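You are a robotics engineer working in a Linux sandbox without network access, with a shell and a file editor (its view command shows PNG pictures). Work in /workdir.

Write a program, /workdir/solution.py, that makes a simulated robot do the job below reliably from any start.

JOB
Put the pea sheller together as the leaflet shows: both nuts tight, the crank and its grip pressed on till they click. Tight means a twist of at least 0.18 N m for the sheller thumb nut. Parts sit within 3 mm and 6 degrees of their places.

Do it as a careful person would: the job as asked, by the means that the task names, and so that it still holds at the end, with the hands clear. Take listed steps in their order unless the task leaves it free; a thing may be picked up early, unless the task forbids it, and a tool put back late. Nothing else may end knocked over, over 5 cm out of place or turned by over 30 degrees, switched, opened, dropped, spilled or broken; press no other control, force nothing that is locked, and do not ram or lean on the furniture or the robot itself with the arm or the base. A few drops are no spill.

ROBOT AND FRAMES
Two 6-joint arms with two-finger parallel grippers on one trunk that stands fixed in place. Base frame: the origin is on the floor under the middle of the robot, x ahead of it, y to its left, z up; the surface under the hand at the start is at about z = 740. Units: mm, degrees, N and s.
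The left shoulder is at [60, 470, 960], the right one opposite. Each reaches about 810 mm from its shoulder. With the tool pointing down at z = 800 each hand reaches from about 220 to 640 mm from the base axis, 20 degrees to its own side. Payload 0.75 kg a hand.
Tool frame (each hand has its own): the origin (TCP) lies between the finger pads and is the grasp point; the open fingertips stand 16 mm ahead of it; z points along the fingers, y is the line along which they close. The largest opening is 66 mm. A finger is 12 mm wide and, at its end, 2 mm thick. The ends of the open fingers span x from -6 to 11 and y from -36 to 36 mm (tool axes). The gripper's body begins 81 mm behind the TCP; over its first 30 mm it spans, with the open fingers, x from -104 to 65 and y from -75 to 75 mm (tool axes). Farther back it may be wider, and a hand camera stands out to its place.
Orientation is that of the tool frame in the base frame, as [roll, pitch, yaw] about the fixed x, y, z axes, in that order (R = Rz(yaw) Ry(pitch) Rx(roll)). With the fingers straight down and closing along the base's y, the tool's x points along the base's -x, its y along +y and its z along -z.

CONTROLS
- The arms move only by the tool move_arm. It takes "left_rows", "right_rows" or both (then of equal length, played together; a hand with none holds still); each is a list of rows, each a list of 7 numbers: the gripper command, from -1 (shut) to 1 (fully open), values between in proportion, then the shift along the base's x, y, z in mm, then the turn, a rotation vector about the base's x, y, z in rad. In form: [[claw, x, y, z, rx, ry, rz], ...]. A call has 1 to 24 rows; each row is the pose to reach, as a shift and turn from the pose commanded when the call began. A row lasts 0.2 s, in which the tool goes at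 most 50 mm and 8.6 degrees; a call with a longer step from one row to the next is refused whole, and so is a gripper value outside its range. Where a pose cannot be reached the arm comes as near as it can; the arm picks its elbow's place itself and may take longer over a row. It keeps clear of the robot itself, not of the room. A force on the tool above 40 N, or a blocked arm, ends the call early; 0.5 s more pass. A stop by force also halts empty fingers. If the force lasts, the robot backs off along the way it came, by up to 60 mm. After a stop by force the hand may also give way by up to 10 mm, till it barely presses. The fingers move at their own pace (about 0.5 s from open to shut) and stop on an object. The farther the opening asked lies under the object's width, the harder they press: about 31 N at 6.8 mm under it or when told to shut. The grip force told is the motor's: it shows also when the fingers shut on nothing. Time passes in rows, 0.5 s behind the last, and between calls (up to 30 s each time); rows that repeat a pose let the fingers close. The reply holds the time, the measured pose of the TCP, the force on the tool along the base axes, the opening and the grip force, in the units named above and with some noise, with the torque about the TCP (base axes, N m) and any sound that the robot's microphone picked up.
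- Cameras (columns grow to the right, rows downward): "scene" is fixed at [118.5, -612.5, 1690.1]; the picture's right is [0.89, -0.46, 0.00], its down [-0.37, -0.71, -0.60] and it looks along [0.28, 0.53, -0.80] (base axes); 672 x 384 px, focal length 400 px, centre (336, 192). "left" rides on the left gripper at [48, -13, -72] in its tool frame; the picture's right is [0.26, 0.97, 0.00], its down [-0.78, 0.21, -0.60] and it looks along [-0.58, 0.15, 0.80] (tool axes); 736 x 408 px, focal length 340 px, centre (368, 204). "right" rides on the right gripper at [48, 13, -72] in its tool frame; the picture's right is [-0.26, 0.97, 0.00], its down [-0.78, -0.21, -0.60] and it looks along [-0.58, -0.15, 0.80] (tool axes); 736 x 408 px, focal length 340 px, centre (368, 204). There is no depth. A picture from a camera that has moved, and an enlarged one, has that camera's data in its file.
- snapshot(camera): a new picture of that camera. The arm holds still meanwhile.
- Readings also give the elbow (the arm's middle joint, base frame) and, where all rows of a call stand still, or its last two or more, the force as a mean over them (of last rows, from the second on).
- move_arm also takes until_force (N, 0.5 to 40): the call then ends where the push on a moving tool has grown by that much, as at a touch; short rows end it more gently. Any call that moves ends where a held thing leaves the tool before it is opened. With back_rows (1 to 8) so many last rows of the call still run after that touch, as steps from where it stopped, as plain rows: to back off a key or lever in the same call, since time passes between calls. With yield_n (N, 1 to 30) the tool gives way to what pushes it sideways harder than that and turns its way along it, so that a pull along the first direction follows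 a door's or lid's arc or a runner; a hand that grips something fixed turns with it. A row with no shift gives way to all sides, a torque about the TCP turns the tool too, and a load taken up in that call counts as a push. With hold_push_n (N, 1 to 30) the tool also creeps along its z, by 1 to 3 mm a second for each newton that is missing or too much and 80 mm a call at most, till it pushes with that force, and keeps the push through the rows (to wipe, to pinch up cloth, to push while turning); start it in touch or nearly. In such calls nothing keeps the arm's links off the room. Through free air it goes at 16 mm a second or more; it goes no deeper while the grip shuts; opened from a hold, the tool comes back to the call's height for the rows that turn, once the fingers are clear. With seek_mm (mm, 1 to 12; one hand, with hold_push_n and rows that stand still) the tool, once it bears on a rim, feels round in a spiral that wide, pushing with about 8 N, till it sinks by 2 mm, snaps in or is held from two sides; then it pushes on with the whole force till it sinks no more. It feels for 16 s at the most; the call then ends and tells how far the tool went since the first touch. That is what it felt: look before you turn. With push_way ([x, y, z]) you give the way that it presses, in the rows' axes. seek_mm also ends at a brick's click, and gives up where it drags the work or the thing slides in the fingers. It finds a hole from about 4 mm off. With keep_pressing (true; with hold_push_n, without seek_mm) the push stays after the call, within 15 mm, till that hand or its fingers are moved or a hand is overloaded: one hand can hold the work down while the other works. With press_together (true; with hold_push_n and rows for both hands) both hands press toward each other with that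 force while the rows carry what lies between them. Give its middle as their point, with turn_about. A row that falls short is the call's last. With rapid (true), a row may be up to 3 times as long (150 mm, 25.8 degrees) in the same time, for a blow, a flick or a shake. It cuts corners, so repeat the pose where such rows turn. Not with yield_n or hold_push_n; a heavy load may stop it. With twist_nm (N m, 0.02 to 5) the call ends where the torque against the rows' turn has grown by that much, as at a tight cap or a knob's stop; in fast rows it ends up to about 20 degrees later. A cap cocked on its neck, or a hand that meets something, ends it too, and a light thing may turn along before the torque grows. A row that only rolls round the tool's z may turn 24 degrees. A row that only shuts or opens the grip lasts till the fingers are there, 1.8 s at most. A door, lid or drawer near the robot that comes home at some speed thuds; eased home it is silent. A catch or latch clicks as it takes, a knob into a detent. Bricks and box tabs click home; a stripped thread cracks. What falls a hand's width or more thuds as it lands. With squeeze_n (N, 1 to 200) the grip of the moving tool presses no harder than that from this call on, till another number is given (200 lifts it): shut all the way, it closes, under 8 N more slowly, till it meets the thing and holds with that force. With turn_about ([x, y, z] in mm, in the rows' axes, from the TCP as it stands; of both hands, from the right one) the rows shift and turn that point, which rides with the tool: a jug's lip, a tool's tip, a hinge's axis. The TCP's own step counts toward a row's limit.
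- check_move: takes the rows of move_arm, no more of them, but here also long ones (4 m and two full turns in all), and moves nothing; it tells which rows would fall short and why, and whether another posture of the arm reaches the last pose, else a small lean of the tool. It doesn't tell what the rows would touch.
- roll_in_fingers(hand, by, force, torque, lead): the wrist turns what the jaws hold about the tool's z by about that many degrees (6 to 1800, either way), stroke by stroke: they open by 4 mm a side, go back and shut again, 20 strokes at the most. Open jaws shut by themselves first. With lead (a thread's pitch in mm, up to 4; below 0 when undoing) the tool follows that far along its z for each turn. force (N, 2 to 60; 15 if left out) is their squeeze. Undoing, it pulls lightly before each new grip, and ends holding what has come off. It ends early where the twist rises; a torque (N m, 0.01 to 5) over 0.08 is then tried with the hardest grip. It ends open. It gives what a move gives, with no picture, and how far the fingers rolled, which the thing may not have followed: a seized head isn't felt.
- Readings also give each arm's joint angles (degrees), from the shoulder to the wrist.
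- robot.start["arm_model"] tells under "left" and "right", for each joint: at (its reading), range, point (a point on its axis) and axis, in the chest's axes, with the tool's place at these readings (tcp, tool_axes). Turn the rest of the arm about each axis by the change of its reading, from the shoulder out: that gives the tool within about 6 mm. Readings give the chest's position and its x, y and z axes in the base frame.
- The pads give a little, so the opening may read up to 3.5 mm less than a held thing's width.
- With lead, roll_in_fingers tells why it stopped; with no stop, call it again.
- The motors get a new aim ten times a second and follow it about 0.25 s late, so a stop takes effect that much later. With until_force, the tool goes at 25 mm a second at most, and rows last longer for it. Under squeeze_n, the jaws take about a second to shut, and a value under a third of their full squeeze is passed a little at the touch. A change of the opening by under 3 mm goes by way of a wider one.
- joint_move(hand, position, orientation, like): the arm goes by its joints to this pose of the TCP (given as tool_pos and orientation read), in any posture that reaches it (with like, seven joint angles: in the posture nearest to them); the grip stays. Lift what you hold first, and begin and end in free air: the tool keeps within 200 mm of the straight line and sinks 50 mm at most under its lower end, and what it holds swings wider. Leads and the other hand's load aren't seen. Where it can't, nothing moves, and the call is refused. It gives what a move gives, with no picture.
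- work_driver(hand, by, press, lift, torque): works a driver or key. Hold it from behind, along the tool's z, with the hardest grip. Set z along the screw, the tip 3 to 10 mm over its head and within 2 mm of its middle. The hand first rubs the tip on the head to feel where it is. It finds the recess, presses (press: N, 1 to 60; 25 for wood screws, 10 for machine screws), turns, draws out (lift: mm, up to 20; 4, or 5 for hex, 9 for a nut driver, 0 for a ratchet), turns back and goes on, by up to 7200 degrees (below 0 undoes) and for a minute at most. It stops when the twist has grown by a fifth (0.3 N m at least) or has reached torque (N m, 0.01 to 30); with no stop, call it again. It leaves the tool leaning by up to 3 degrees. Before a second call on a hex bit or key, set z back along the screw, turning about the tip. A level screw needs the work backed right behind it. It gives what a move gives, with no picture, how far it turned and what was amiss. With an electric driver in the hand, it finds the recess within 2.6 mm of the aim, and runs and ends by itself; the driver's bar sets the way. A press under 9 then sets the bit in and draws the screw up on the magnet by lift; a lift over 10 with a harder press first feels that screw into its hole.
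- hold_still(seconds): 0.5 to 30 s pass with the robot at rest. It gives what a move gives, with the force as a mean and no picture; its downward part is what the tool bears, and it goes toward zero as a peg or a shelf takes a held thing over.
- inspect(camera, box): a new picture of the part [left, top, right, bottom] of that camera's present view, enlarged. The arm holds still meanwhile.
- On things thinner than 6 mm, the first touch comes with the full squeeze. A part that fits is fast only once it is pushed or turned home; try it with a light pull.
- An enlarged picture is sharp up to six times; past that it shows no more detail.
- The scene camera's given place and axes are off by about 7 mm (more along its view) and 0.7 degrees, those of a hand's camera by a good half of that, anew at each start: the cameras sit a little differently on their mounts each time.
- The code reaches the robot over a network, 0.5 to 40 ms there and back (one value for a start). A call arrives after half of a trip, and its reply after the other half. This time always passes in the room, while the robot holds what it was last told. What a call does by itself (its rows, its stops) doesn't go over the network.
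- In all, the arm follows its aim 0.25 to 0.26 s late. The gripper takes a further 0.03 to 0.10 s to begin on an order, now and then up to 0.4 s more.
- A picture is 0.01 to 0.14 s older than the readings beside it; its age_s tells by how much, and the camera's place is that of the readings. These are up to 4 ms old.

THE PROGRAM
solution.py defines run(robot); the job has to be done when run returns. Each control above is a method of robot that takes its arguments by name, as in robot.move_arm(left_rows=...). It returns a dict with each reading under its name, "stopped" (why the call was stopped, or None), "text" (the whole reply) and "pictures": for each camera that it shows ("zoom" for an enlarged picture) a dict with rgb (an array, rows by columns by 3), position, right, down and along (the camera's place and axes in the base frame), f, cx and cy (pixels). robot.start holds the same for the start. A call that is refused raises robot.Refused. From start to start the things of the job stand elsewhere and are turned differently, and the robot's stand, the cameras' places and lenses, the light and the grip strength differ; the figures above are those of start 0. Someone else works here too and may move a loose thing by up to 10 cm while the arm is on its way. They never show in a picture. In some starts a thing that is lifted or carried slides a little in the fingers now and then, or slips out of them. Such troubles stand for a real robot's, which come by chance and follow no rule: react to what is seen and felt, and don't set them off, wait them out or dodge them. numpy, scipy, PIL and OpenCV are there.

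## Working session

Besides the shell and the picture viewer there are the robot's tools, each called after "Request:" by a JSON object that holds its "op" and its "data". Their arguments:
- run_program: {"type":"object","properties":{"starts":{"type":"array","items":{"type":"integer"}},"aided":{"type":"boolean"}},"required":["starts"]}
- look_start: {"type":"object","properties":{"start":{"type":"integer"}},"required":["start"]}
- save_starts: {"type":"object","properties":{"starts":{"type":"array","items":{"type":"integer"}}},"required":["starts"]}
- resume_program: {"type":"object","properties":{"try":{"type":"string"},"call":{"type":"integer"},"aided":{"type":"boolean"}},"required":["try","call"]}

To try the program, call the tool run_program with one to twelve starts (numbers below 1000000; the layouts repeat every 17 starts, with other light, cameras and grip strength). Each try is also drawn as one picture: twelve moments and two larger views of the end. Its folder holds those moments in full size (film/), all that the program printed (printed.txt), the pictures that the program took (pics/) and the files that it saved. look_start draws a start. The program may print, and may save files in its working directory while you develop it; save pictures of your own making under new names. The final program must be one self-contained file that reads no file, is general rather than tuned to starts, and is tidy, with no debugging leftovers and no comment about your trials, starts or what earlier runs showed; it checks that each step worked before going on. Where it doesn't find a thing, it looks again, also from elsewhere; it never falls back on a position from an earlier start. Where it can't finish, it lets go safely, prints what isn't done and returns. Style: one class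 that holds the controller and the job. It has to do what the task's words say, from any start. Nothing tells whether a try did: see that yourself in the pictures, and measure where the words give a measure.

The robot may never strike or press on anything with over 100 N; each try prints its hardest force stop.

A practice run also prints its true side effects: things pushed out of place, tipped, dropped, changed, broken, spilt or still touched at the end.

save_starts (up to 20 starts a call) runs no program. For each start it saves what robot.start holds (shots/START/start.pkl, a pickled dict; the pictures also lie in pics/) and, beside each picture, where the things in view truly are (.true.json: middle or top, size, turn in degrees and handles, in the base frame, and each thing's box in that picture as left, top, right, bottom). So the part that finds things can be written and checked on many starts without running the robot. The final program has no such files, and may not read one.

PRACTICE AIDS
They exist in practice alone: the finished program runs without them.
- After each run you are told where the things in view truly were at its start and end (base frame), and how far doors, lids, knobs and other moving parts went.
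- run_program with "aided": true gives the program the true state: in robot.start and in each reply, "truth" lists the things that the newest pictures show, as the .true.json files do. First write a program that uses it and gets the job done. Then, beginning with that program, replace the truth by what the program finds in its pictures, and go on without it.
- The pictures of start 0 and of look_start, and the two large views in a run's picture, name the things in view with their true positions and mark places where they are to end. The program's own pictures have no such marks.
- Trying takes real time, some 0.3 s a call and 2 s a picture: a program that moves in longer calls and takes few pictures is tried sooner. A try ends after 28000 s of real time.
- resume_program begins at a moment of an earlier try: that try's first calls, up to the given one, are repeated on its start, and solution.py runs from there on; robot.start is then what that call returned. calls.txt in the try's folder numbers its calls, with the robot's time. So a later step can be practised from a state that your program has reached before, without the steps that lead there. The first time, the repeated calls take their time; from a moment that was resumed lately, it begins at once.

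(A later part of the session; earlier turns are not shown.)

Request:
{"op": "run_program", "data": {"starts": [0,3]}}

```text
start 0: the program ran to its end; ended at 245 s after 211 calls; force stops 0; side effects: none; picture: runs/016_start0/film.png
truly, at the start (base frame, mm): sheller frame middle [366.0, 42.0, 822.0], turned 86.0 degrees; bronze bearing fork middle [443.0, 428.0, 773.0], turned -78.0 degrees; black pressure block middle [278.0, 320.0, 757.0], turned 76.0 degrees; roller spring middle [336.0, 244.0, 758.0], turned 102.0 degrees; tin pod guide middle [513.0, -118.0, 754.0], turned 3.0 degrees; bronze bearing fork middle [374.0, 163.0, 764.0], turned -1.0 degrees; black pressure block middle [519.0, 229.0, 761.0], turned -68.0 degrees; roller spring middle [349.0, 510.0, 749.0], turned -177.0 degrees; tin pod guide middle [565.0, -230.0, 763.0], turned -90.0 degrees; white pea catcher middle [319.0, -194.0, 764.0], turned 77.0 degrees; yellow hull catcher middle [557.0, 61.0, 755.0], turned 71.0 degrees; green drive roller middle [565.0, 328.0, 766.0], turned -176.0 degrees; cream top roller middle [500.0, 340.0, 766.0], turned -167.0 degrees; blue bridge plate middle [475.0, -442.0, 759.0], turned 62.0 degrees; sheller thumb nut middle [494.0, 170.0, 753.0], turned -76.0 degrees; sheller thumb nut middle [469.0, 234.0, 757.0], turned -173.0 degrees
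truly, at the end (base frame, mm): sheller frame middle [366.0, 42.0, 822.0], turned 86.0 degrees; bronze bearing fork middle [443.0, 428.0, 773.0], turned -78.0 degrees; black pressure block middle [278.0, 320.0, 757.0], turned 76.0 degrees; roller spring middle [336.0, 244.0, 758.0], turned 102.0 degrees; tin pod guide middle [513.0, -118.0, 754.0], turned 3.0 degrees; bronze bearing fork middle [374.0, 163.0, 764.0], turned -1.0 degrees; black pressure block middle [519.0, 229.0, 761.0], turned -68.0 degrees; roller spring middle [349.0, 510.0, 749.0], turned -177.0 degrees; tin pod guide middle [565.0, -230.0, 763.0], turned -90.0 degrees; white pea catcher middle [319.0, -194.0, 764.0], turned 77.0 degrees; yellow hull catcher middle [557.0, 61.0, 755.0], turned 71.0 degrees; green drive roller middle [565.0, 328.0, 766.0], turned -176.0 degrees; cream top roller middle [500.0, 340.0, 766.0], turned -167.0 degrees; blue bridge plate middle [475.0, -442.0, 759.0], turned 62.0 degrees; sheller thumb nut middle [494.0, 170.0, 753.0], turned -76.0 degrees; sheller thumb nut middle [469.0, 234.0, 757.0], turned -173.0 degrees
t: 244.9
left_tool_pos: [385.3, 161.5, 885.1]
left_orientation: [178.6, -1.7, 180.0]
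left_contact_force: [5.1, -4.4, -1.2]
left_moment: [0.06, 0.09, -0.02]
left_width: 66.1
left_finger_force: 0.2
left_joint angles: [43.4, 25.2, 0.0, 88.7, 0.3, 68.4, 43.2]
left_elbow: [192.1, 343.4, 1205.2]
right_tool_pos: [397.6, -229.5, 1005.9]
right_orientation: [-179.6, -0.5, -179.9]
right_contact_force: [-0.2, -1.4, -0.1]
right_moment: [0.01, 0.0, 0.0]
right_width: 65.9
right_finger_force: 0.0
right_joint angles: [35.5, 11.7, 0.0, 85.3, 0.0, 83.8, 35.4]
right_elbow: [159.3, -399.7, 1242.0]
left joints allow a turn about the tool's z of: [210.0, -130.0]
chest position: [-0.0, -0.1, 960.0]
chest axes: [[1.0, 0.0, 0.0], [0.0, 1.0, 0.0], [0.0, 0.0, 1.0]]

start 3: the program ran to its end; ended at 246 s after 211 calls; force stops 0; side effects: none; picture: runs/016_start3/film.png
truly, at the start (base frame, mm): sheller frame middle [535.0, 75.0, 822.0], turned -90.0 degrees; bronze bearing fork middle [565.0, 185.0, 755.0], turned 4.0 degrees; black pressure block middle [426.0, 338.0, 761.0], turned -77.0 degrees; roller spring middle [326.0, 208.0, 749.0], turned -88.0 degrees; tin pod guide middle [362.0, -71.0, 761.0], turned 85.0 degrees; bronze bearing fork middle [677.0, 385.0, 764.0], turned 162.0 degrees; black pressure block middle [316.0, 289.0, 752.0], turned -154.0 degrees; roller spring middle [469.0, 197.0, 749.0], turned -142.0 degrees; tin pod guide middle [597.0, -334.0, 763.0], turned -90.0 degrees; white pea catcher middle [346.0, -385.0, 762.0], turned 124.0 degrees; yellow hull catcher middle [468.0, -155.0, 764.0], turned -90.0 degrees; green drive roller middle [615.0, 378.0, 766.0], turned 180.0 degrees; cream top roller middle [550.0, 390.0, 766.0], turned -180.0 degrees; blue bridge plate middle [457.0, -363.0, 761.0], turned 77.0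 degrees; sheller thumb nut middle [350.0, 160.0, 748.0], turned -27.0 degrees; sheller thumb nut middle [348.0, 104.0, 748.0], turned 61.0 degrees
truly, at the end (base frame, mm): sheller frame middle [535.0, 75.0, 822.0], turned -90.0 degrees; bronze bearing fork middle [565.0, 185.0, 755.0], turned 4.0 degrees; black pressure block middle [426.0, 338.0, 761.0], turned -77.0 degrees; roller spring middle [326.0, 208.0, 749.0], turned -88.0 degrees; tin pod guide middle [362.0, -71.0, 761.0], turned 85.0 degrees; bronze bearing fork middle [677.0, 385.0, 764.0], turned 162.0 degrees; black pressure block middle [316.0, 289.0, 752.0], turned -154.0 degrees; roller spring middle [469.0, 197.0, 749.0], turned -142.0 degrees; tin pod guide middle [597.0, -334.0, 763.0], turned -90.0 degrees; white pea catcher middle [346.0, -385.0, 762.0], turned 124.0 degrees; yellow hull catcher middle [468.0, -155.0, 764.0], turned -90.0 degrees; green drive roller middle [615.0, 378.0, 766.0], turned 180.0 degrees; cream top roller middle [550.0, 390.0, 766.0], turned -180.0 degrees; blue bridge plate middle [457.0, -363.0, 761.0], turned 77.0 degrees; sheller thumb nut middle [350.0, 160.0, 748.0], turned -27.0 degrees; sheller thumb nut middle [348.0, 104.0, 748.0], turned 61.0 degrees
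t: 246.5
left_tool_pos: [321.8, 152.4, 944.0]
left_orientation: [178.4, -1.2, 180.0]
left_contact_force: [3.9, -4.4, -0.3]
left_moment: [0.1, 0.1, 0.03]
left_width: 66.1
left_finger_force: 0.0
left_joint angles: [50.5, 14.5, 0.0, 93.3, 0.0, 74.2, 50.5]
left_elbow: [143.9, 366.0, 1236.7]
right_tool_pos: [261.0, -124.1, 1088.0]
right_orientation: [-179.5, -0.3, -179.9]
right_contact_force: [-0.3, -0.1, -0.3]
right_moment: [-0.02, 0.01, 0.01]
right_width: 66.2
right_finger_force: 0.0
right_joint angles: [59.8, 8.8, 0.0, 73.4, 0.1, 98.4, 59.6]
right_elbow: [111.4, -377.9, 1246.6]
left joints allow a turn about the tool's z of: [220.0, -120.0]
chest position: [-0.1, 0.1, 960.0]
chest axes: [[1.0, 0.0, 0.0], [0.0, 1.0, 0.0], [0.0, 0.0, 1.0]]
```

```bash
cd /workdir; ls; ls runs | tail -20; wc -l src/*.py dev/*.py; cat dev/e7.py
```

```text
bak
build.py
dev
pics
runs
shots
solution.py
src
start0
tab.py
v
011_start1
012_start1
013_start0
013_start10
013_start14
013_start8
014_start14
014_start2
014_start3
014_start5
014_start8
014_start9
015_start0
015_start12
015_start14
015_start15
015_start3
015_start5
016_start0
016_start3
   230 src/a_geom.py
   258 src/b_shapes.py
   244 src/c_view.py
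   147 src/d_kin.py
   193 src/e_arm.py
   137 src/f_plan.py
   296 src/g_find.py
   114 src/h_grasp.py
   183 src/i_handle.py
   143 src/j_job.py
    50 dev/bundle.py
    12 dev/crop.py
    89 dev/dbg.py
    28 dev/e1.py
    25 dev/e2.py
    51 dev/e3.py
    34 dev/e4.py
     7 dev/e5.py
    13 dev/e6.py
    18 dev/e7.py
    21 dev/kin.py
    64 dev/lib0.py
    11 dev/mont.py
     5 dev/mv.py
    14 dev/mv2.py
    16 dev/r5.py
    70 dev/shapes_p.py
    10 dev/sim.py
     7 dev/sub.py
    16 dev/t1.py
    26 dev/t10.py
    15 dev/t11.py
     8 dev/t12.py
    18 dev/t13.py
    12 dev/t14.py
     4 dev/t15.py
    21 dev/t2.py
    28 dev/t3.py
    10 dev/t4.py
    32 dev/t5.py
    41 dev/t6.py
    10 dev/t7.py
    16 dev/t8.py
    22 dev/t9.py
     8 dev/truth.py
    33 dev/vis.py
  2810 total
def run(robot):
    j=begin(robot); arm=j.arms[0]; R=[]
    def rec(tag): R.append((tag,j.reply['t'],arm.told_joints.copy(),arm.tool.copy()))
    def go(*rows): j.call('move_arm',left_rows=[[1,*r,0,0,0] for r in rows])
    go((10,0,-30),(20,0,-60),(30,0,-90)); rec('s')
    for k in range(25): go((0,0,0)); rec('A')
    for k in range(25): j.call('hold_still',seconds=1); rec('B')
    for k in range(30):
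        go(*[(0,0,z) for z in (15,30,24,18,12,6,0)]); rec('C')
    for k in range(30):
        go(*[(0,0,z) for z in (-15,-30,-24,-18,-12,-6,0)]); rec('D')
    for k in range(40):
        go((0,0,-1)); rec('E')
    for k in range(30):
        go((1,0,0)); rec('F')
    for k in range(30):
        go((0,1,0)); rec('G')
    dump('R',R); print(j.reply['text'][:900])
```

```bash
cd /workdir; cp -r src bak/src_2050; cat src/a_geom.py src/d_kin.py src/e_arm.py
```

```text
"""Assembles the pea sheller with two arms, guided by the hand cameras.

The parts are described as solids.  Their poses are measured by fitting the
solids' edges to the pictures, and every part is set against the frame as the
same camera sees it, so the arms' own errors drop out.
"""
import collections
import functools
import itertools

import cv2
import numpy as np
from scipy.spatial import ConvexHull
from scipy.spatial.transform import Rotation

X, Y, Z = np.eye(3)


# ---------------------------------------------------------------- rigid motions

def unit(v):
    v = np.asarray(v, float)
    return v / np.maximum(np.linalg.norm(v, axis=-1, keepdims=True), 1e-12)


def rot(vector):
    return cv2.Rodrigues(np.asarray(vector, float))[0]


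def rotvec(matrix):
    return Rotation.from_matrix(matrix).as_rotvec()


def turn(axis, degrees):
    return rot(unit(axis) * np.radians(degrees))


def pose(position=(0, 0, 0), rotation=None):
    result = np.eye(4)
    result[:3, 3] = position
    if rotation is not None:
        result[:3, :3] = rotation
    return result


def spin(axis, degrees):
    return pose(rotation=turn(axis, degrees))


def inv(t):
    return pose(-t[:3, :3].T @ t[:3, 3], t[:3, :3].T)


def apply(t, points):
    return np.asarray(points, float) @ t[:3, :3].T + t[:3, 3]


def shifted(t, shift):
    return pose(t[:3, 3] + shift, t[:3, :3])


def nudge(t, twist):
    """The pose moved by a twist (turn in rad, shift in mm) in its own axes."""
    return t @ pose(twist[3:], rot(twist[:3]))


def offset(a, b):
    """The twist that nudges pose a to pose b."""
    d = inv(a) @ b
    return np.r_[rotvec(d[:3, :3]), d[:3, 3]]


def skew(v):
    return np.array([[0, -v[2], v[1]], [v[2], 0, -v[0]], [-v[1], v[0], 0.]])


def adjoint(t):
    """Takes a twist in the axes of t to the axes in which t is given."""
    r = t[:3, :3]
    return np.block([[r, np.zeros((3, 3))], [skew(t[:3, 3]) @ r, r]])


def angle(a, b):
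    return float(np.degrees(np.arccos(np.clip(unit(a) @ unit(b), -1, 1))))


def swing(a, b):
    """The shortest rotation that takes direction a to direction b."""
    axis = np.cross(a, b)
    return turn(axis if np.linalg.norm(axis) > 1e-9 else np.cross(a, (0.6, 0.8, 0)), angle(a, b))


def heading(v):
    return float(np.degrees(np.arctan2(v[1], v[0])))


def orthonormal(m):
    u, _, vt = np.linalg.svd(m)
    return u @ vt


def spread(degrees, mm):
    """A covariance of twists from standard deviations of turn and shift."""
    return np.diag(np.r_[np.radians(np.ones(3) * degrees), np.ones(3) * mm] ** 2)


# ---------------------------------------------------------------- solids

class Piece:
    """A convex solid with the straight edges, circles and cones that outline it."""

    def __init__(self, corners, lines=(), circles=(), cones=(), solid=True, trust=1.0):
        self.corners = np.array(corners, float)
        self.lines, self.circles, self.cones = list(lines), list(circles), list(cones)
        self.solid, self.trust = solid, trust


def loft(first, second, trust=1.0):
    first, second = np.array(first, float), np.array(second, float)
    lines = [*zip(first, second), *zip(first, np.roll(first, 1, 0)), *zip(second, np.roll(second, 1, 0))]
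    return [Piece(np.r_[first, second], lines, trust=trust)]


def slab(x, outline, trust=1.0):
    """An outline in y and z, drawn out along x."""
    return loft(*([(end, y, z) for y, z in outline] for end in x), trust=trust)


def box(x, y, z, trust=1.0):
    return slab(x, [(y[0], z[0]), (y[1], z[0]), (y[1], z[1]), (y[0], z[1])], trust)


def ring(centre, axis, radius, count):
    u = unit(np.cross(axis, X if abs(axis[0]) < 0.9 else Y))
    v = np.cross(axis, u)
    a = np.arange(count)[:, None] * 2 * np.pi / count
    return centre + radius * (np.cos(a) * u + np.sin(a) * v), np.cos(a) * v - np.sin(a) * u


def lathe(origin, axis, profile, trust=1.0):
    """A convex turned solid from (radius, height) pairs."""
    stations = [(np.array(origin, float) + axis * h, r) for r, h in profile]
    corners = np.vstack([ring(c, axis, r, 12)[0] for c, r in stations])
    return [Piece(corners, circles=[(c, axis, r) for c, r in stations],
                  cones=[(*a, *b) for a, b in zip(stations, stations[1:])], trust=trust)]


def rim(centre, axis, radius, trust=1.0):
    """The mouth of a hole."""
    return [Piece([centre], circles=[(np.array(centre, float), axis, radius)], solid=False, trust=trust)]


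class Shape:
    """A rigid thing made of pieces: its edges for fitting, its planes for rays and clearance."""

    def __init__(self, pieces, step=2.0):
        self.step = step
        self.pieces = pieces
        self.solids = [p for p in pieces if p.solid]
        planes = [np.unique(ConvexHull(p.corners).equations.round(4), axis=0) for p in self.solids]
        self.starts = np.cumsum([0] + [len(p) for p in planes[:-1]])
        self.planes = np.vstack(planes).astype(np.float32)
        self.corners = np.vstack([p.corners for p in self.solids])
        self.cuts = np.cumsum([len(p.corners) for p in self.solids])[:-1]
        self.low, self.high = self.corners.min(0), self.corners.max(0)
        self.centre = (self.low + self.high) / 2
        self.radius = np.linalg.norm(self.corners - self.centre, axis=1).max()
        self.points, self.tangents, self.trust = self._creases()

    def _along(self, a, b):
        count = max(1, int(np.linalg.norm(b - a) / self.step))
        share = (np.arange(count)[:, None] + 0.5) / count
        return a + share * (b - a), np.tile(unit(b - a), (count, 1))

    def _creases(self):
        rows = []
        for piece in self.pieces:
            for a, b in piece.lines:
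                points, tangents = self._along(a, b)
                u = unit(np.cross(tangents[0], [0.31, 0.53, 0.79]))
                around = np.arange(16)[:, None] * np.pi / 8
                probes = points[:, None] + 0.3 * (np.cos(around) * u + np.sin(around) * np.cross(tangents[0], u))
                inside = (self.distance(probes.reshape(-1, 3)) < 0).reshape(-1, 16).sum(1)
                real = (inside < 16) & (inside != 8)
                rows.append(np.c_[points, tangents, np.full(len(points), piece.trust)][real])
            for centre, axis, radius in piece.circles:
                points, tangents = ring(centre, axis, radius, max(10, int(2 * np.pi * radius / self.step)))
                real = self.distance(points) > -0.2
                rows.append(np.c_[points, tangents, np.full(len(points), piece.trust)][real])
        rows = np.vstack(rows)
        rows = rows[np.sort(np.unique(rows[:, :3].round(1), axis=0, return_index=True)[1])]
        return rows[:, :3], rows[:, 3:6], rows[:, 6]

    def edges(self, eye):
        """Points, tangents and trust of the creases, and of round outlines as seen from eye."""
        rows = [(self.points, self.tangents, self.trust)]
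        for piece in self.pieces:
            for a, ra, b, rb in piece.cones:
                axis, length = unit(b - a), np.linalg.norm(b - a)
                height = (eye - a) @ axis
                side = eye - a - height * axis
                cos = (ra + (rb - ra) * height / length) / max(np.linalg.norm(side), 1e-6)
                if abs(cos) < 0.98 and length > 0.8 * self.step:
                    for sign in (-1, 1):
                        out = cos * unit(side) + sign * np.sqrt(1 - cos * cos) * np.cross(axis, unit(side))
                        points, tangents = self._along(a + ra * out, b + rb * out)
                        rows.append((points, tangents, np.full(len(points), 1.5 * piece.trust)))
        return [np.concatenate(column) for column in zip(*rows)]

    def distance(self, points):
        """A lower bound of each point's distance from the shape, below zero inside."""
        heights = np.asarray(points, np.float32) @ self.planes[:, :3].T + self.planes[:, 3]
        return np.maximum.reduceat(heights, self.starts, axis=1).min(1)

    def hides(self, eye, points, grow=-0.15):
        """Which of the points the shape, grown by that much, hides from eye."""
        rays = points - eye
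        share = np.clip(rays @ (self.centre - eye) / (rays * rays).sum(1), 0, 1)
        near = np.linalg.norm(eye + share[:, None] * rays - self.centre, axis=1) < self.radius + 2 * abs(grow)
        hidden = np.zeros(len(points), bool)
        if near.any():
            rate = rays[near].astype(np.float32) @ self.planes[:, :3].T
            rate[np.abs(rate) < 1e-7] = 1e-7
            at = (grow - self.planes[:, :3] @ eye - self.planes[:, 3]).astype(np.float32) / rate
            enter = np.maximum.reduceat(np.where(rate < 0, at, 0), self.starts, axis=1)
            leave = np.minimum.reduceat(np.where(rate > 0, at, 1), self.starts, axis=1)
            hidden[near] = (np.maximum(enter, 0) < np.minimum(leave, 1)).any(1)
        return hidden



# ---------------------------------------------------------------- arms

LINKS = np.array([(0, 0, 0), (59.5, 0, 300), (0, 0, 200), (0, 0, 100), (0, 0, 105), (0, 0, 94.8)])
AXES = np.array([Z, Y, Y, Z, Y, Z])
LOWEST = np.array([-170, -95, 9, -168, -98, -169.])
HIGHEST = np.array([170, 69, 165, 168, 119, 169.])
JERKINESS = np.array([0.07, 0.15, 0.14, 0.2, 0.14, 0.2])
OPENING = 66.0


def wrapped(degrees):
    return (degrees + 180) % 360 - 180


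class Arm:
    """The geometry of one arm and what is known about its state; angles are in degrees."""

    def __init__(self, name, start):
        self.name = name
        self.side = 1 if name == "left" else -1
        self.signs = np.where(AXES[:, 2] > 0, -self.side, 1)
        self.shoulder = self.told_shoulder = np.array(start["chest position"]) + (60, 470 * self.side, 0)
        self.offsets = np.zeros(6)
        self.errors = slice(0, 15) if name == "left" else slice(15, 30)
        tool, camera = self.told_tool(start), self.told_camera(start["pictures"][name])
        self.told_mount = pose((48.3, -12.8 * self.side, -72.4), tool[:3, :3].T @ camera[:3, :3])
        self.told_bias = camera[:3, 3] - (tool @ self.told_mount)[:3, 3]
        self.mount = self.told_mount
        self.wood = wood_colour(start["pictures"][name]["rgb"])
        self.read(start)
        self.aim = self.told_joints + (0, -0.6, -0.1, 0, 0, 0)
        self.sag = np.array([0, 0.1, 0, 0, 0, 0])
        self.claw = 1.0
        self.load = None
        self.hold = None
        self.pinched = None

    def told_tool(self, reply):
        rotation = Rotation.from_euler("xyz", reply[self.name + "_orientation"], degrees=True)
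        return pose(reply[self.name + "_tool_pos"], rotation.as_matrix())

    @staticmethod
    def told_camera(picture):
        axes = np.array([picture["right"], picture["down"], picture["along"]]).T
        return pose(picture["position"], orthonormal(axes))

    def read(self, reply):
        self.told_joints = np.delete(reply[self.name + "_joint angles"], 2) * self.signs
        self.match(self.told_tool(reply))
        self.width = reply[self.name + "_width"]
        self.force = np.array(reply[self.name + "_contact_force"])

    def match(self, told_tool):
        """Refines the rounded joint readings by the finer reading of the tool's pose."""
        weights = np.r_[1500, 1500, 1500, 15, 15, 15]
        told_tool = shifted(told_tool, self.shoulder - self.told_shoulder)
        for _ in range(2):
            jacobian = self.jacobian(self.told_joints) * weights[:, None]
            gap = offset(self.forward(self.told_joints), told_tool) * weights
            self.told_joints = self.told_joints + np.linalg.solve(jacobian.T @ jacobian + np.eye(6), jacobian.T @ gap)

    @property
    def joints(self):
        return self.told_joints + self.offsets

    @property
    def tool(self):
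        return self.forward(self.joints)

    def chain(self, joints):
        """The pose of the far end of each link."""
        joints = np.radians(joints)
        result, current = [], pose(self.shoulder)
        for j, (axis, link) in enumerate(zip(AXES, LINKS)):
            k = skew(axis)
            a = joints[..., j, None, None]
            step = np.zeros(joints.shape[:-1] + (4, 4))
            step[..., :3, :3] = np.eye(3) + np.sin(a) * k + (1 - np.cos(a)) * (k @ k)
            step[..., :3, 3], step[..., 3, 3] = step[..., :3, :3] @ link, 1
            current = current @ step
            result.append(current)
        return result

    def forward(self, joints):
        return self.chain(joints)[-1]

    def jacobian(self, joints):
        """The twist of the tool, in its own axes, for a degree of each joint."""
        chain = self.chain(joints)
        back = inv(chain[-1])
        columns = [adjoint(back @ end @ pose(-link))[:, :3] @ axis for end, axis, link in zip(chain, AXES, LINKS)]
        return np.radians(np.array(columns).T)

    def inverse(self, tools, twist=0.0):
        """Joint angles for tool poses, with the forearm rolled nearest to twist; NaN if out of reach."""
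        upper, bend = np.hypot(*LINKS[1, ::2]), np.arctan2(*LINKS[1, ::2])
        fore, hand = LINKS[2:4, 2].sum(), LINKS[4:, 2].sum()
        wrist = tools[..., :3, 3] - hand * tools[..., :3, 2] - self.shoulder
        span, out = np.linalg.norm(wrist, axis=-1), np.hypot(wrist[..., 0], wrist[..., 1])
        with np.errstate(invalid="ignore"):
            elbow = np.arccos((span ** 2 - upper ** 2 - fore ** 2) / (2 * upper * fore)) + bend
            lean = np.arccos((span ** 2 + upper ** 2 - fore ** 2) / (2 * upper * span))
        waist, lift = np.arctan2(wrist[..., 1], wrist[..., 0]), np.arctan2(out, wrist[..., 2]) - lean - bend
        joints = np.zeros(span.shape + (6,))
        joints[..., :3] = np.degrees(np.stack([waist, lift, elbow], -1))
        m = np.swapaxes(self.chain(joints)[2][..., :3, :3], -1, -2) @ tools[..., :3, :3]
        roll = np.degrees(np.arctan2(m[..., 1, 2], m[..., 0, 2]))
        flip = np.abs(wrapped(roll - twist)) > 90
        joints[..., 3] = wrapped(roll + 180 * flip)
        joints[..., 4] = np.degrees(np.arccos(np.clip(m[..., 2, 2], -1, 1))) * (1 - 2 * flip)
        joints[..., 5] = wrapped(np.degrees(np.arctan2(m[..., 2, 1], -m[..., 2, 0])) + 180 * flip)
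        return joints

    def lead(self, joints, way):
        """How far the aims must lie from the joints to move them forward (1), back (-1) or not at all (0)."""
        reach = np.linalg.norm((self.forward(joints)[..., :3, 3] - self.shoulder)[..., :2], axis=-1)
        friction = np.multiply.outer(np.ones_like(reach), [0.08, 0, 0.36, 0.1, 0.27, 0.1])
        friction[..., 1] = 0.45 + 0.0017 * reach
        return self.sag + friction * (way - np.eye(6)[1])

    def aims(self, path):
        """The aims that lead the joints along a path, and which joints they move."""
        stuck, ways = self.joints, [np.zeros(6)]
        for joints in path:
            moving = np.abs(joints - stuck) > JERKINESS / 3
            ways.append(np.where(moving, np.sign(joints - stuck), ways[-1]))
            stuck = np.where(moving, joints, stuck)
        return path - self.offsets + self.lead(path, np.array(ways[1:])), np.abs(ways[-1])

    @staticmethod
    def slack(joints):
        """Degrees to the nearest limit, the stretched elbow included; below zero if out of reach."""
        room = np.minimum(joints - LOWEST, HIGHEST - joints).min(-1)
        return np.nan_to_num(np.minimum(room, joints[..., 2] - 27), nan=-99)

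    def trace(self, tools, first):
        """The joint angles along tool poses, going on from first; None if they can't be followed."""
        path, previous = [], first
        for tool in tools:
            joints = self.inverse(tool, previous[3])
            if self.slack(joints) < -4 or np.abs(joints - previous).max() > 25:
                return None
            path.append(joints)
            previous = joints


# ---------------------------------------------------------------- the controller and the job

STANDOFF = 40.0
Plan = collections.namedtuple("Plan", "arm grasp tool spot")


class Setback(Exception):
    """A step did not go as planned."""


class PeaSheller:
    """Moves the arms, keeps track of the things on the table, and does the job."""

    def __init__(self, robot):
        self.robot = robot
        self.arms = [Arm(name, robot.start) for name in ("left", "right")]
        self.frame = None
        self.things, self.haunts = [], []
        self.top = np.array([(240, -650), (790, 750)])
        self.furniture = {"stand": (Shape(box((-300, 175), (-600, 600), (600, 835)), 100), pose()),
                          "wall": (Shape(box((-300, 1100), (0, 300), (600, 1600)), 100), pose((0, 570, 0))),
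                          "unknown": (Shape(box((175, 1100), (-800, 800), (700, 800))
                                            + box((660, 1100), (-400, 600), (800, 1080)), 100), pose())}
        each_arm = np.r_[1, 0.5, 0.8, 2, 2, 3, np.radians([0.4, 0.4, 0.4]), 3, 3, 5, 2, 2, 1.5]
        self.doubt = np.diag(np.r_[each_arm, each_arm, 0.001, 0.001, 0, 0, 0, 1] ** 2)
        self.steps = leaflet_steps()
        self.reply = robot.start

    # ------------------------------------------------------------ moving

    def call(self, control, **arguments):
        self.reply = getattr(self.robot, control)(**arguments)
        for arm in self.arms:
            arm.read(self.reply)
        return self.reply

    def follow(self, arm, path, pace=1.0, free=True, **options):
        """Runs along joint positions.  In free air, what a joint falls short by is a lesson about its sag."""
        path, first = np.atleast_2d(path), arm.joints
        aims, moved = arm.aims(path)
        self.play({arm: aims}, pace, **options)
        if free:
            arm.sag = arm.sag + np.where(np.abs(path[-1] - first).max() > 8, 1.0, 0.7 * moved) * (path[-1] - arm.joints)

    def play(self, paths, pace=1.0, **options):
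        """Sends paths of joint aims, one for each arm named, as rows of even length."""
        paths = {arm: np.vstack([arm.aim, aims]) for arm, aims in paths.items()}
        efforts = []
        for arm, aims in paths.items():
            tools = arm.forward(aims)
            cosines = (np.einsum("nij,nij->n", tools[1:, :3, :3], tools[:-1, :3, :3]) - 1) / 2
            efforts += [np.linalg.norm(np.diff(tools[:, :3, 3], axis=0), axis=1) / 45,
                        np.degrees(np.arccos(np.clip(cosines, -1, 1))) / 7.8, np.abs(np.diff(aims, axis=0)).max(1) / 9]
        done = np.r_[0, np.cumsum(np.max(efforts, axis=0) + 1e-9)]
        marks = np.linspace(0, done[-1], 1 + int(np.ceil(done[-1] / pace)))[1:]
        for chunk in np.array_split(marks, int(np.ceil(len(marks) / 24))):
            rows = {}
            for arm, aims in paths.items():
                steps = np.array([np.interp(chunk, done, column) for column in aims.T]).T
                origin, arm.aim = arm.forward(arm.aim), steps[-1]
                rows[arm.name + "_rows"] = [[arm.claw, *(tool[:3, 3] - origin[:3, 3]), *rotvec(tool[:3, :3] @ origin[:3, :3].T)]
                                            for tool in arm.forward(steps)]
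            if self.call("move_arm", **rows, **options)["stopped"]:
                for arm in paths:
                    arm.aim = arm.told_joints.copy()
                raise Setback("the arm was stopped: " + self.reply["stopped"])

    def relax(self, *arms):
        """Takes all push off the hands, so that they stay put when they let go."""
        self.play({arm: arm.told_joints + arm.lead(arm.told_joints, 0) for arm in arms}, 0.3)

    @staticmethod
    def between(start, end, step=8.0):
        """Poses on the straight way from one pose to another."""
        shift, twist = end[:3, 3] - start[:3, 3], rotvec(end[:3, :3] @ start[:3, :3].T)
        count = 1 + int(max(np.linalg.norm(shift) / step, np.degrees(np.linalg.norm(twist)) / 2.5))
        return [pose(start[:3, 3] + s * shift, rot(s * twist) @ start[:3, :3]) for s in np.linspace(0, 1, count + 1)[1:]]

    @staticmethod
    def sweep(*corners):
        """Joint positions on the way through the given ones."""
        return np.vstack([np.linspace(a, b, 2 + int(np.abs(b - a).max() / 2))[1:] for a, b in zip(corners, corners[1:])])

    def straight(self, arm, tool, pace=1.0, free=True, **options):
        path = arm.trace(self.between(arm.tool, tool), arm.joints)
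        if path is None:
            raise Setback("the arm can't follow a straight way")
        self.follow(arm, path, pace, free, **options)

    def fingers(self, arm, width, **options):
        claw = float(np.clip(2 * width / OPENING - 1, -1, 1))
        if claw != arm.claw:
            arm.claw = claw
            self.call("move_arm", **{arm.name + "_rows": [[claw, 0, 0, 0, 0, 0, 0]]}, **options)

    # ------------------------------------------------------------ looking

    def look(self, arm, point=None, field=None):
        """A picture from a hand; with point and field, enlarged to show that many mm round the point."""
        if point is None:
            picture = self.robot.snapshot(camera=arm.name)["pictures"][arm.name]
        else:
            whole = View(self.robot.start["pictures"][arm.name], arm.tool @ arm.mount)
            half = whole.size / 2 * np.clip(field * whole.scale(point) / whole.size[1], 1 / 6, 1)
            middle = np.clip(whole.project(point), half, whole.size - half)
            corners = [int(round(v)) for v in (*(middle - half), *(middle + half))]
            picture = self.robot.inspect(camera=arm.name, box=corners)["pictures"]["zoom"]
        return self.view(arm, picture)

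    def view(self, arm, picture):
        arm.match(shifted(arm.told_camera(picture), -arm.told_bias) @ inv(arm.told_mount))
        view = View(picture, arm.tool @ arm.mount, arm.wood)
        view.fingers = [(finger_shape(round(arm.width, 1)), arm.tool)]
        return view

    def learn(self, sensitivity, noise, belief, fit):
        """Kalman update of joint offsets, camera mounts and the frame's pose from one fit."""
        expected = sensitivity @ self.doubt @ sensitivity.T + noise
        gain = self.doubt @ sensitivity.T @ np.linalg.inv(expected)
        change = gain @ offset(belief, fit.pose)
        self.doubt -= gain @ (expected - np.linalg.inv(fit.information + np.linalg.inv(expected))) @ gain.T
        self.doubt = (self.doubt + self.doubt.T) / 2
        for arm in self.arms:
            joints, mount, shoulder = np.split(change[arm.errors], (6, 12))
            arm.offsets, arm.mount, arm.shoulder = arm.offsets + joints, nudge(arm.mount, mount), arm.shoulder + shoulder
        if self.frame is not None:
            self.frame = nudge(self.frame, change[30:])

    def calibrate_mount(self, arm, view):
        """Finds where the camera really sits on the hand, from the fingers in its picture."""
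        shape, tool = view.fingers[0]
        sensitivity = np.zeros((6, 36))
        sensitivity[:, arm.errors][:, 6:12] = -adjoint(arm.mount)
        noise = spread(0.2, 0.25)
        covariance = sensitivity @ self.doubt @ sensitivity.T + noise
        guesses = [view.slide(shape, shifted(tool, depth * view.camera[:3, 2]), 10, fingers=False)[0]
                   for depth in range(-15, 16, 3)]
        fits = [view.fit(shape, guess, covariance, prior=tool, reach=3, rounds=12, fingers=False) for guess in guesses]
        best = max(fits, key=lambda fit: fit.score)
        if best.score > 0.3:
            self.learn(sensitivity, noise, tool, best)
        return best

    def sight_frame(self, arm, view, others=(), guess=None):
        """Fits the frame in a picture and learns from it; gives its pose as seen, or None if it isn't there."""
        from_camera = -adjoint(inv(self.frame) @ view.camera)
        sensitivity = np.zeros((6, 36))
        sensitivity[:, arm.errors] = from_camera @ np.c_[adjoint(inv(arm.mount)) @ arm.jacobian(arm.joints), np.eye(6),
                                                         np.r_[np.zeros((3, 3)), view.camera[:3, :3].T]]
        sensitivity[:, 30:] = np.eye(6)
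        noise = from_camera @ spread(0.1, 0.3) @ from_camera.T
        covariance = sensitivity @ self.doubt @ sensitivity.T + noise
        reach = 3 * np.sqrt(np.trace(covariance[3:, 3:])) if guess is None else 0
        if guess is None:
            guess = self.frame if reach < 3 else view.slide(FRAME.shape, self.frame, reach, others)[0]
        fit = view.fit(FRAME.shape, guess, covariance, others, self.frame, *((2.5, 9) if reach < 8 else (9, 18)))
        if fit.score < 0.42:
            return None
        self.learn(sensitivity, noise, self.frame, fit)
        return arm.tool @ arm.mount @ inv(view.camera) @ fit.pose

    def doubt_frame(self, degrees, mm):
        """The frame may have slid on the table."""
        self.doubt[32:35, 32:35] += np.diag([np.radians(degrees), mm, mm]) ** 2

    def viewpoint(self, arm, point, direction, distance, roll, pixel=(368, 130)):
        """The tool pose from which the camera sees a point along a direction, at that pixel."""
        ray = unit(np.r_[(np.array(pixel) - (368, 204)) / 340, 1])
        level = turn(Z, roll) @ np.diag([-1., 1, -1]) @ arm.mount[:3, :3]
        return pose(point - unit(direction) * distance, swing(level @ ray, direction) @ level) @ inv(arm.mount)

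    def settle(self, arm, tool, spot=(0, 0, 10), way=Z, across=0.6, along=1.5, degrees=1.0, tries=8):
        """Corrects in free air till a spot of the hand is where that tool pose puts it.

        Each try moves only those joints that gain more than their jerks are likely to cost."""
        lengthwise = np.outer(way, way)
        weights = np.zeros((6, 6))
        weights[:3, :3] = np.degrees(1) / degrees * np.eye(3)
        weights[3:, 3:] = (lengthwise / along + (np.eye(3) - lengthwise) / across) @ tool[:3, :3]
        weights = weights @ adjoint(pose(-np.asarray(spot, float)))
        for attempt in range(tries + 1):
            gap = weights @ offset(arm.tool, tool)
            miss = max(np.linalg.norm(gap[:3]), np.linalg.norm(gap[3:]))
            if miss < 1 + 0.05 * attempt or attempt == tries:
                return miss < 2
            effect, best = weights @ arm.jacobian(arm.joints), (np.inf, None)
            for chosen in list(itertools.product((0, 1), repeat=6))[1:]:
                some = effect * chosen
                step = np.linalg.solve(some.T @ some + 0.05 * np.eye(6), some.T @ gap)
                cost = np.sum((some @ step - gap) ** 2) + 0.5 * np.sum((some * JERKINESS) ** 2)
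                best = min(best, (cost, step), key=lambda pair: pair[0])
            self.follow(arm, arm.joints + best[1], 0.3)
```

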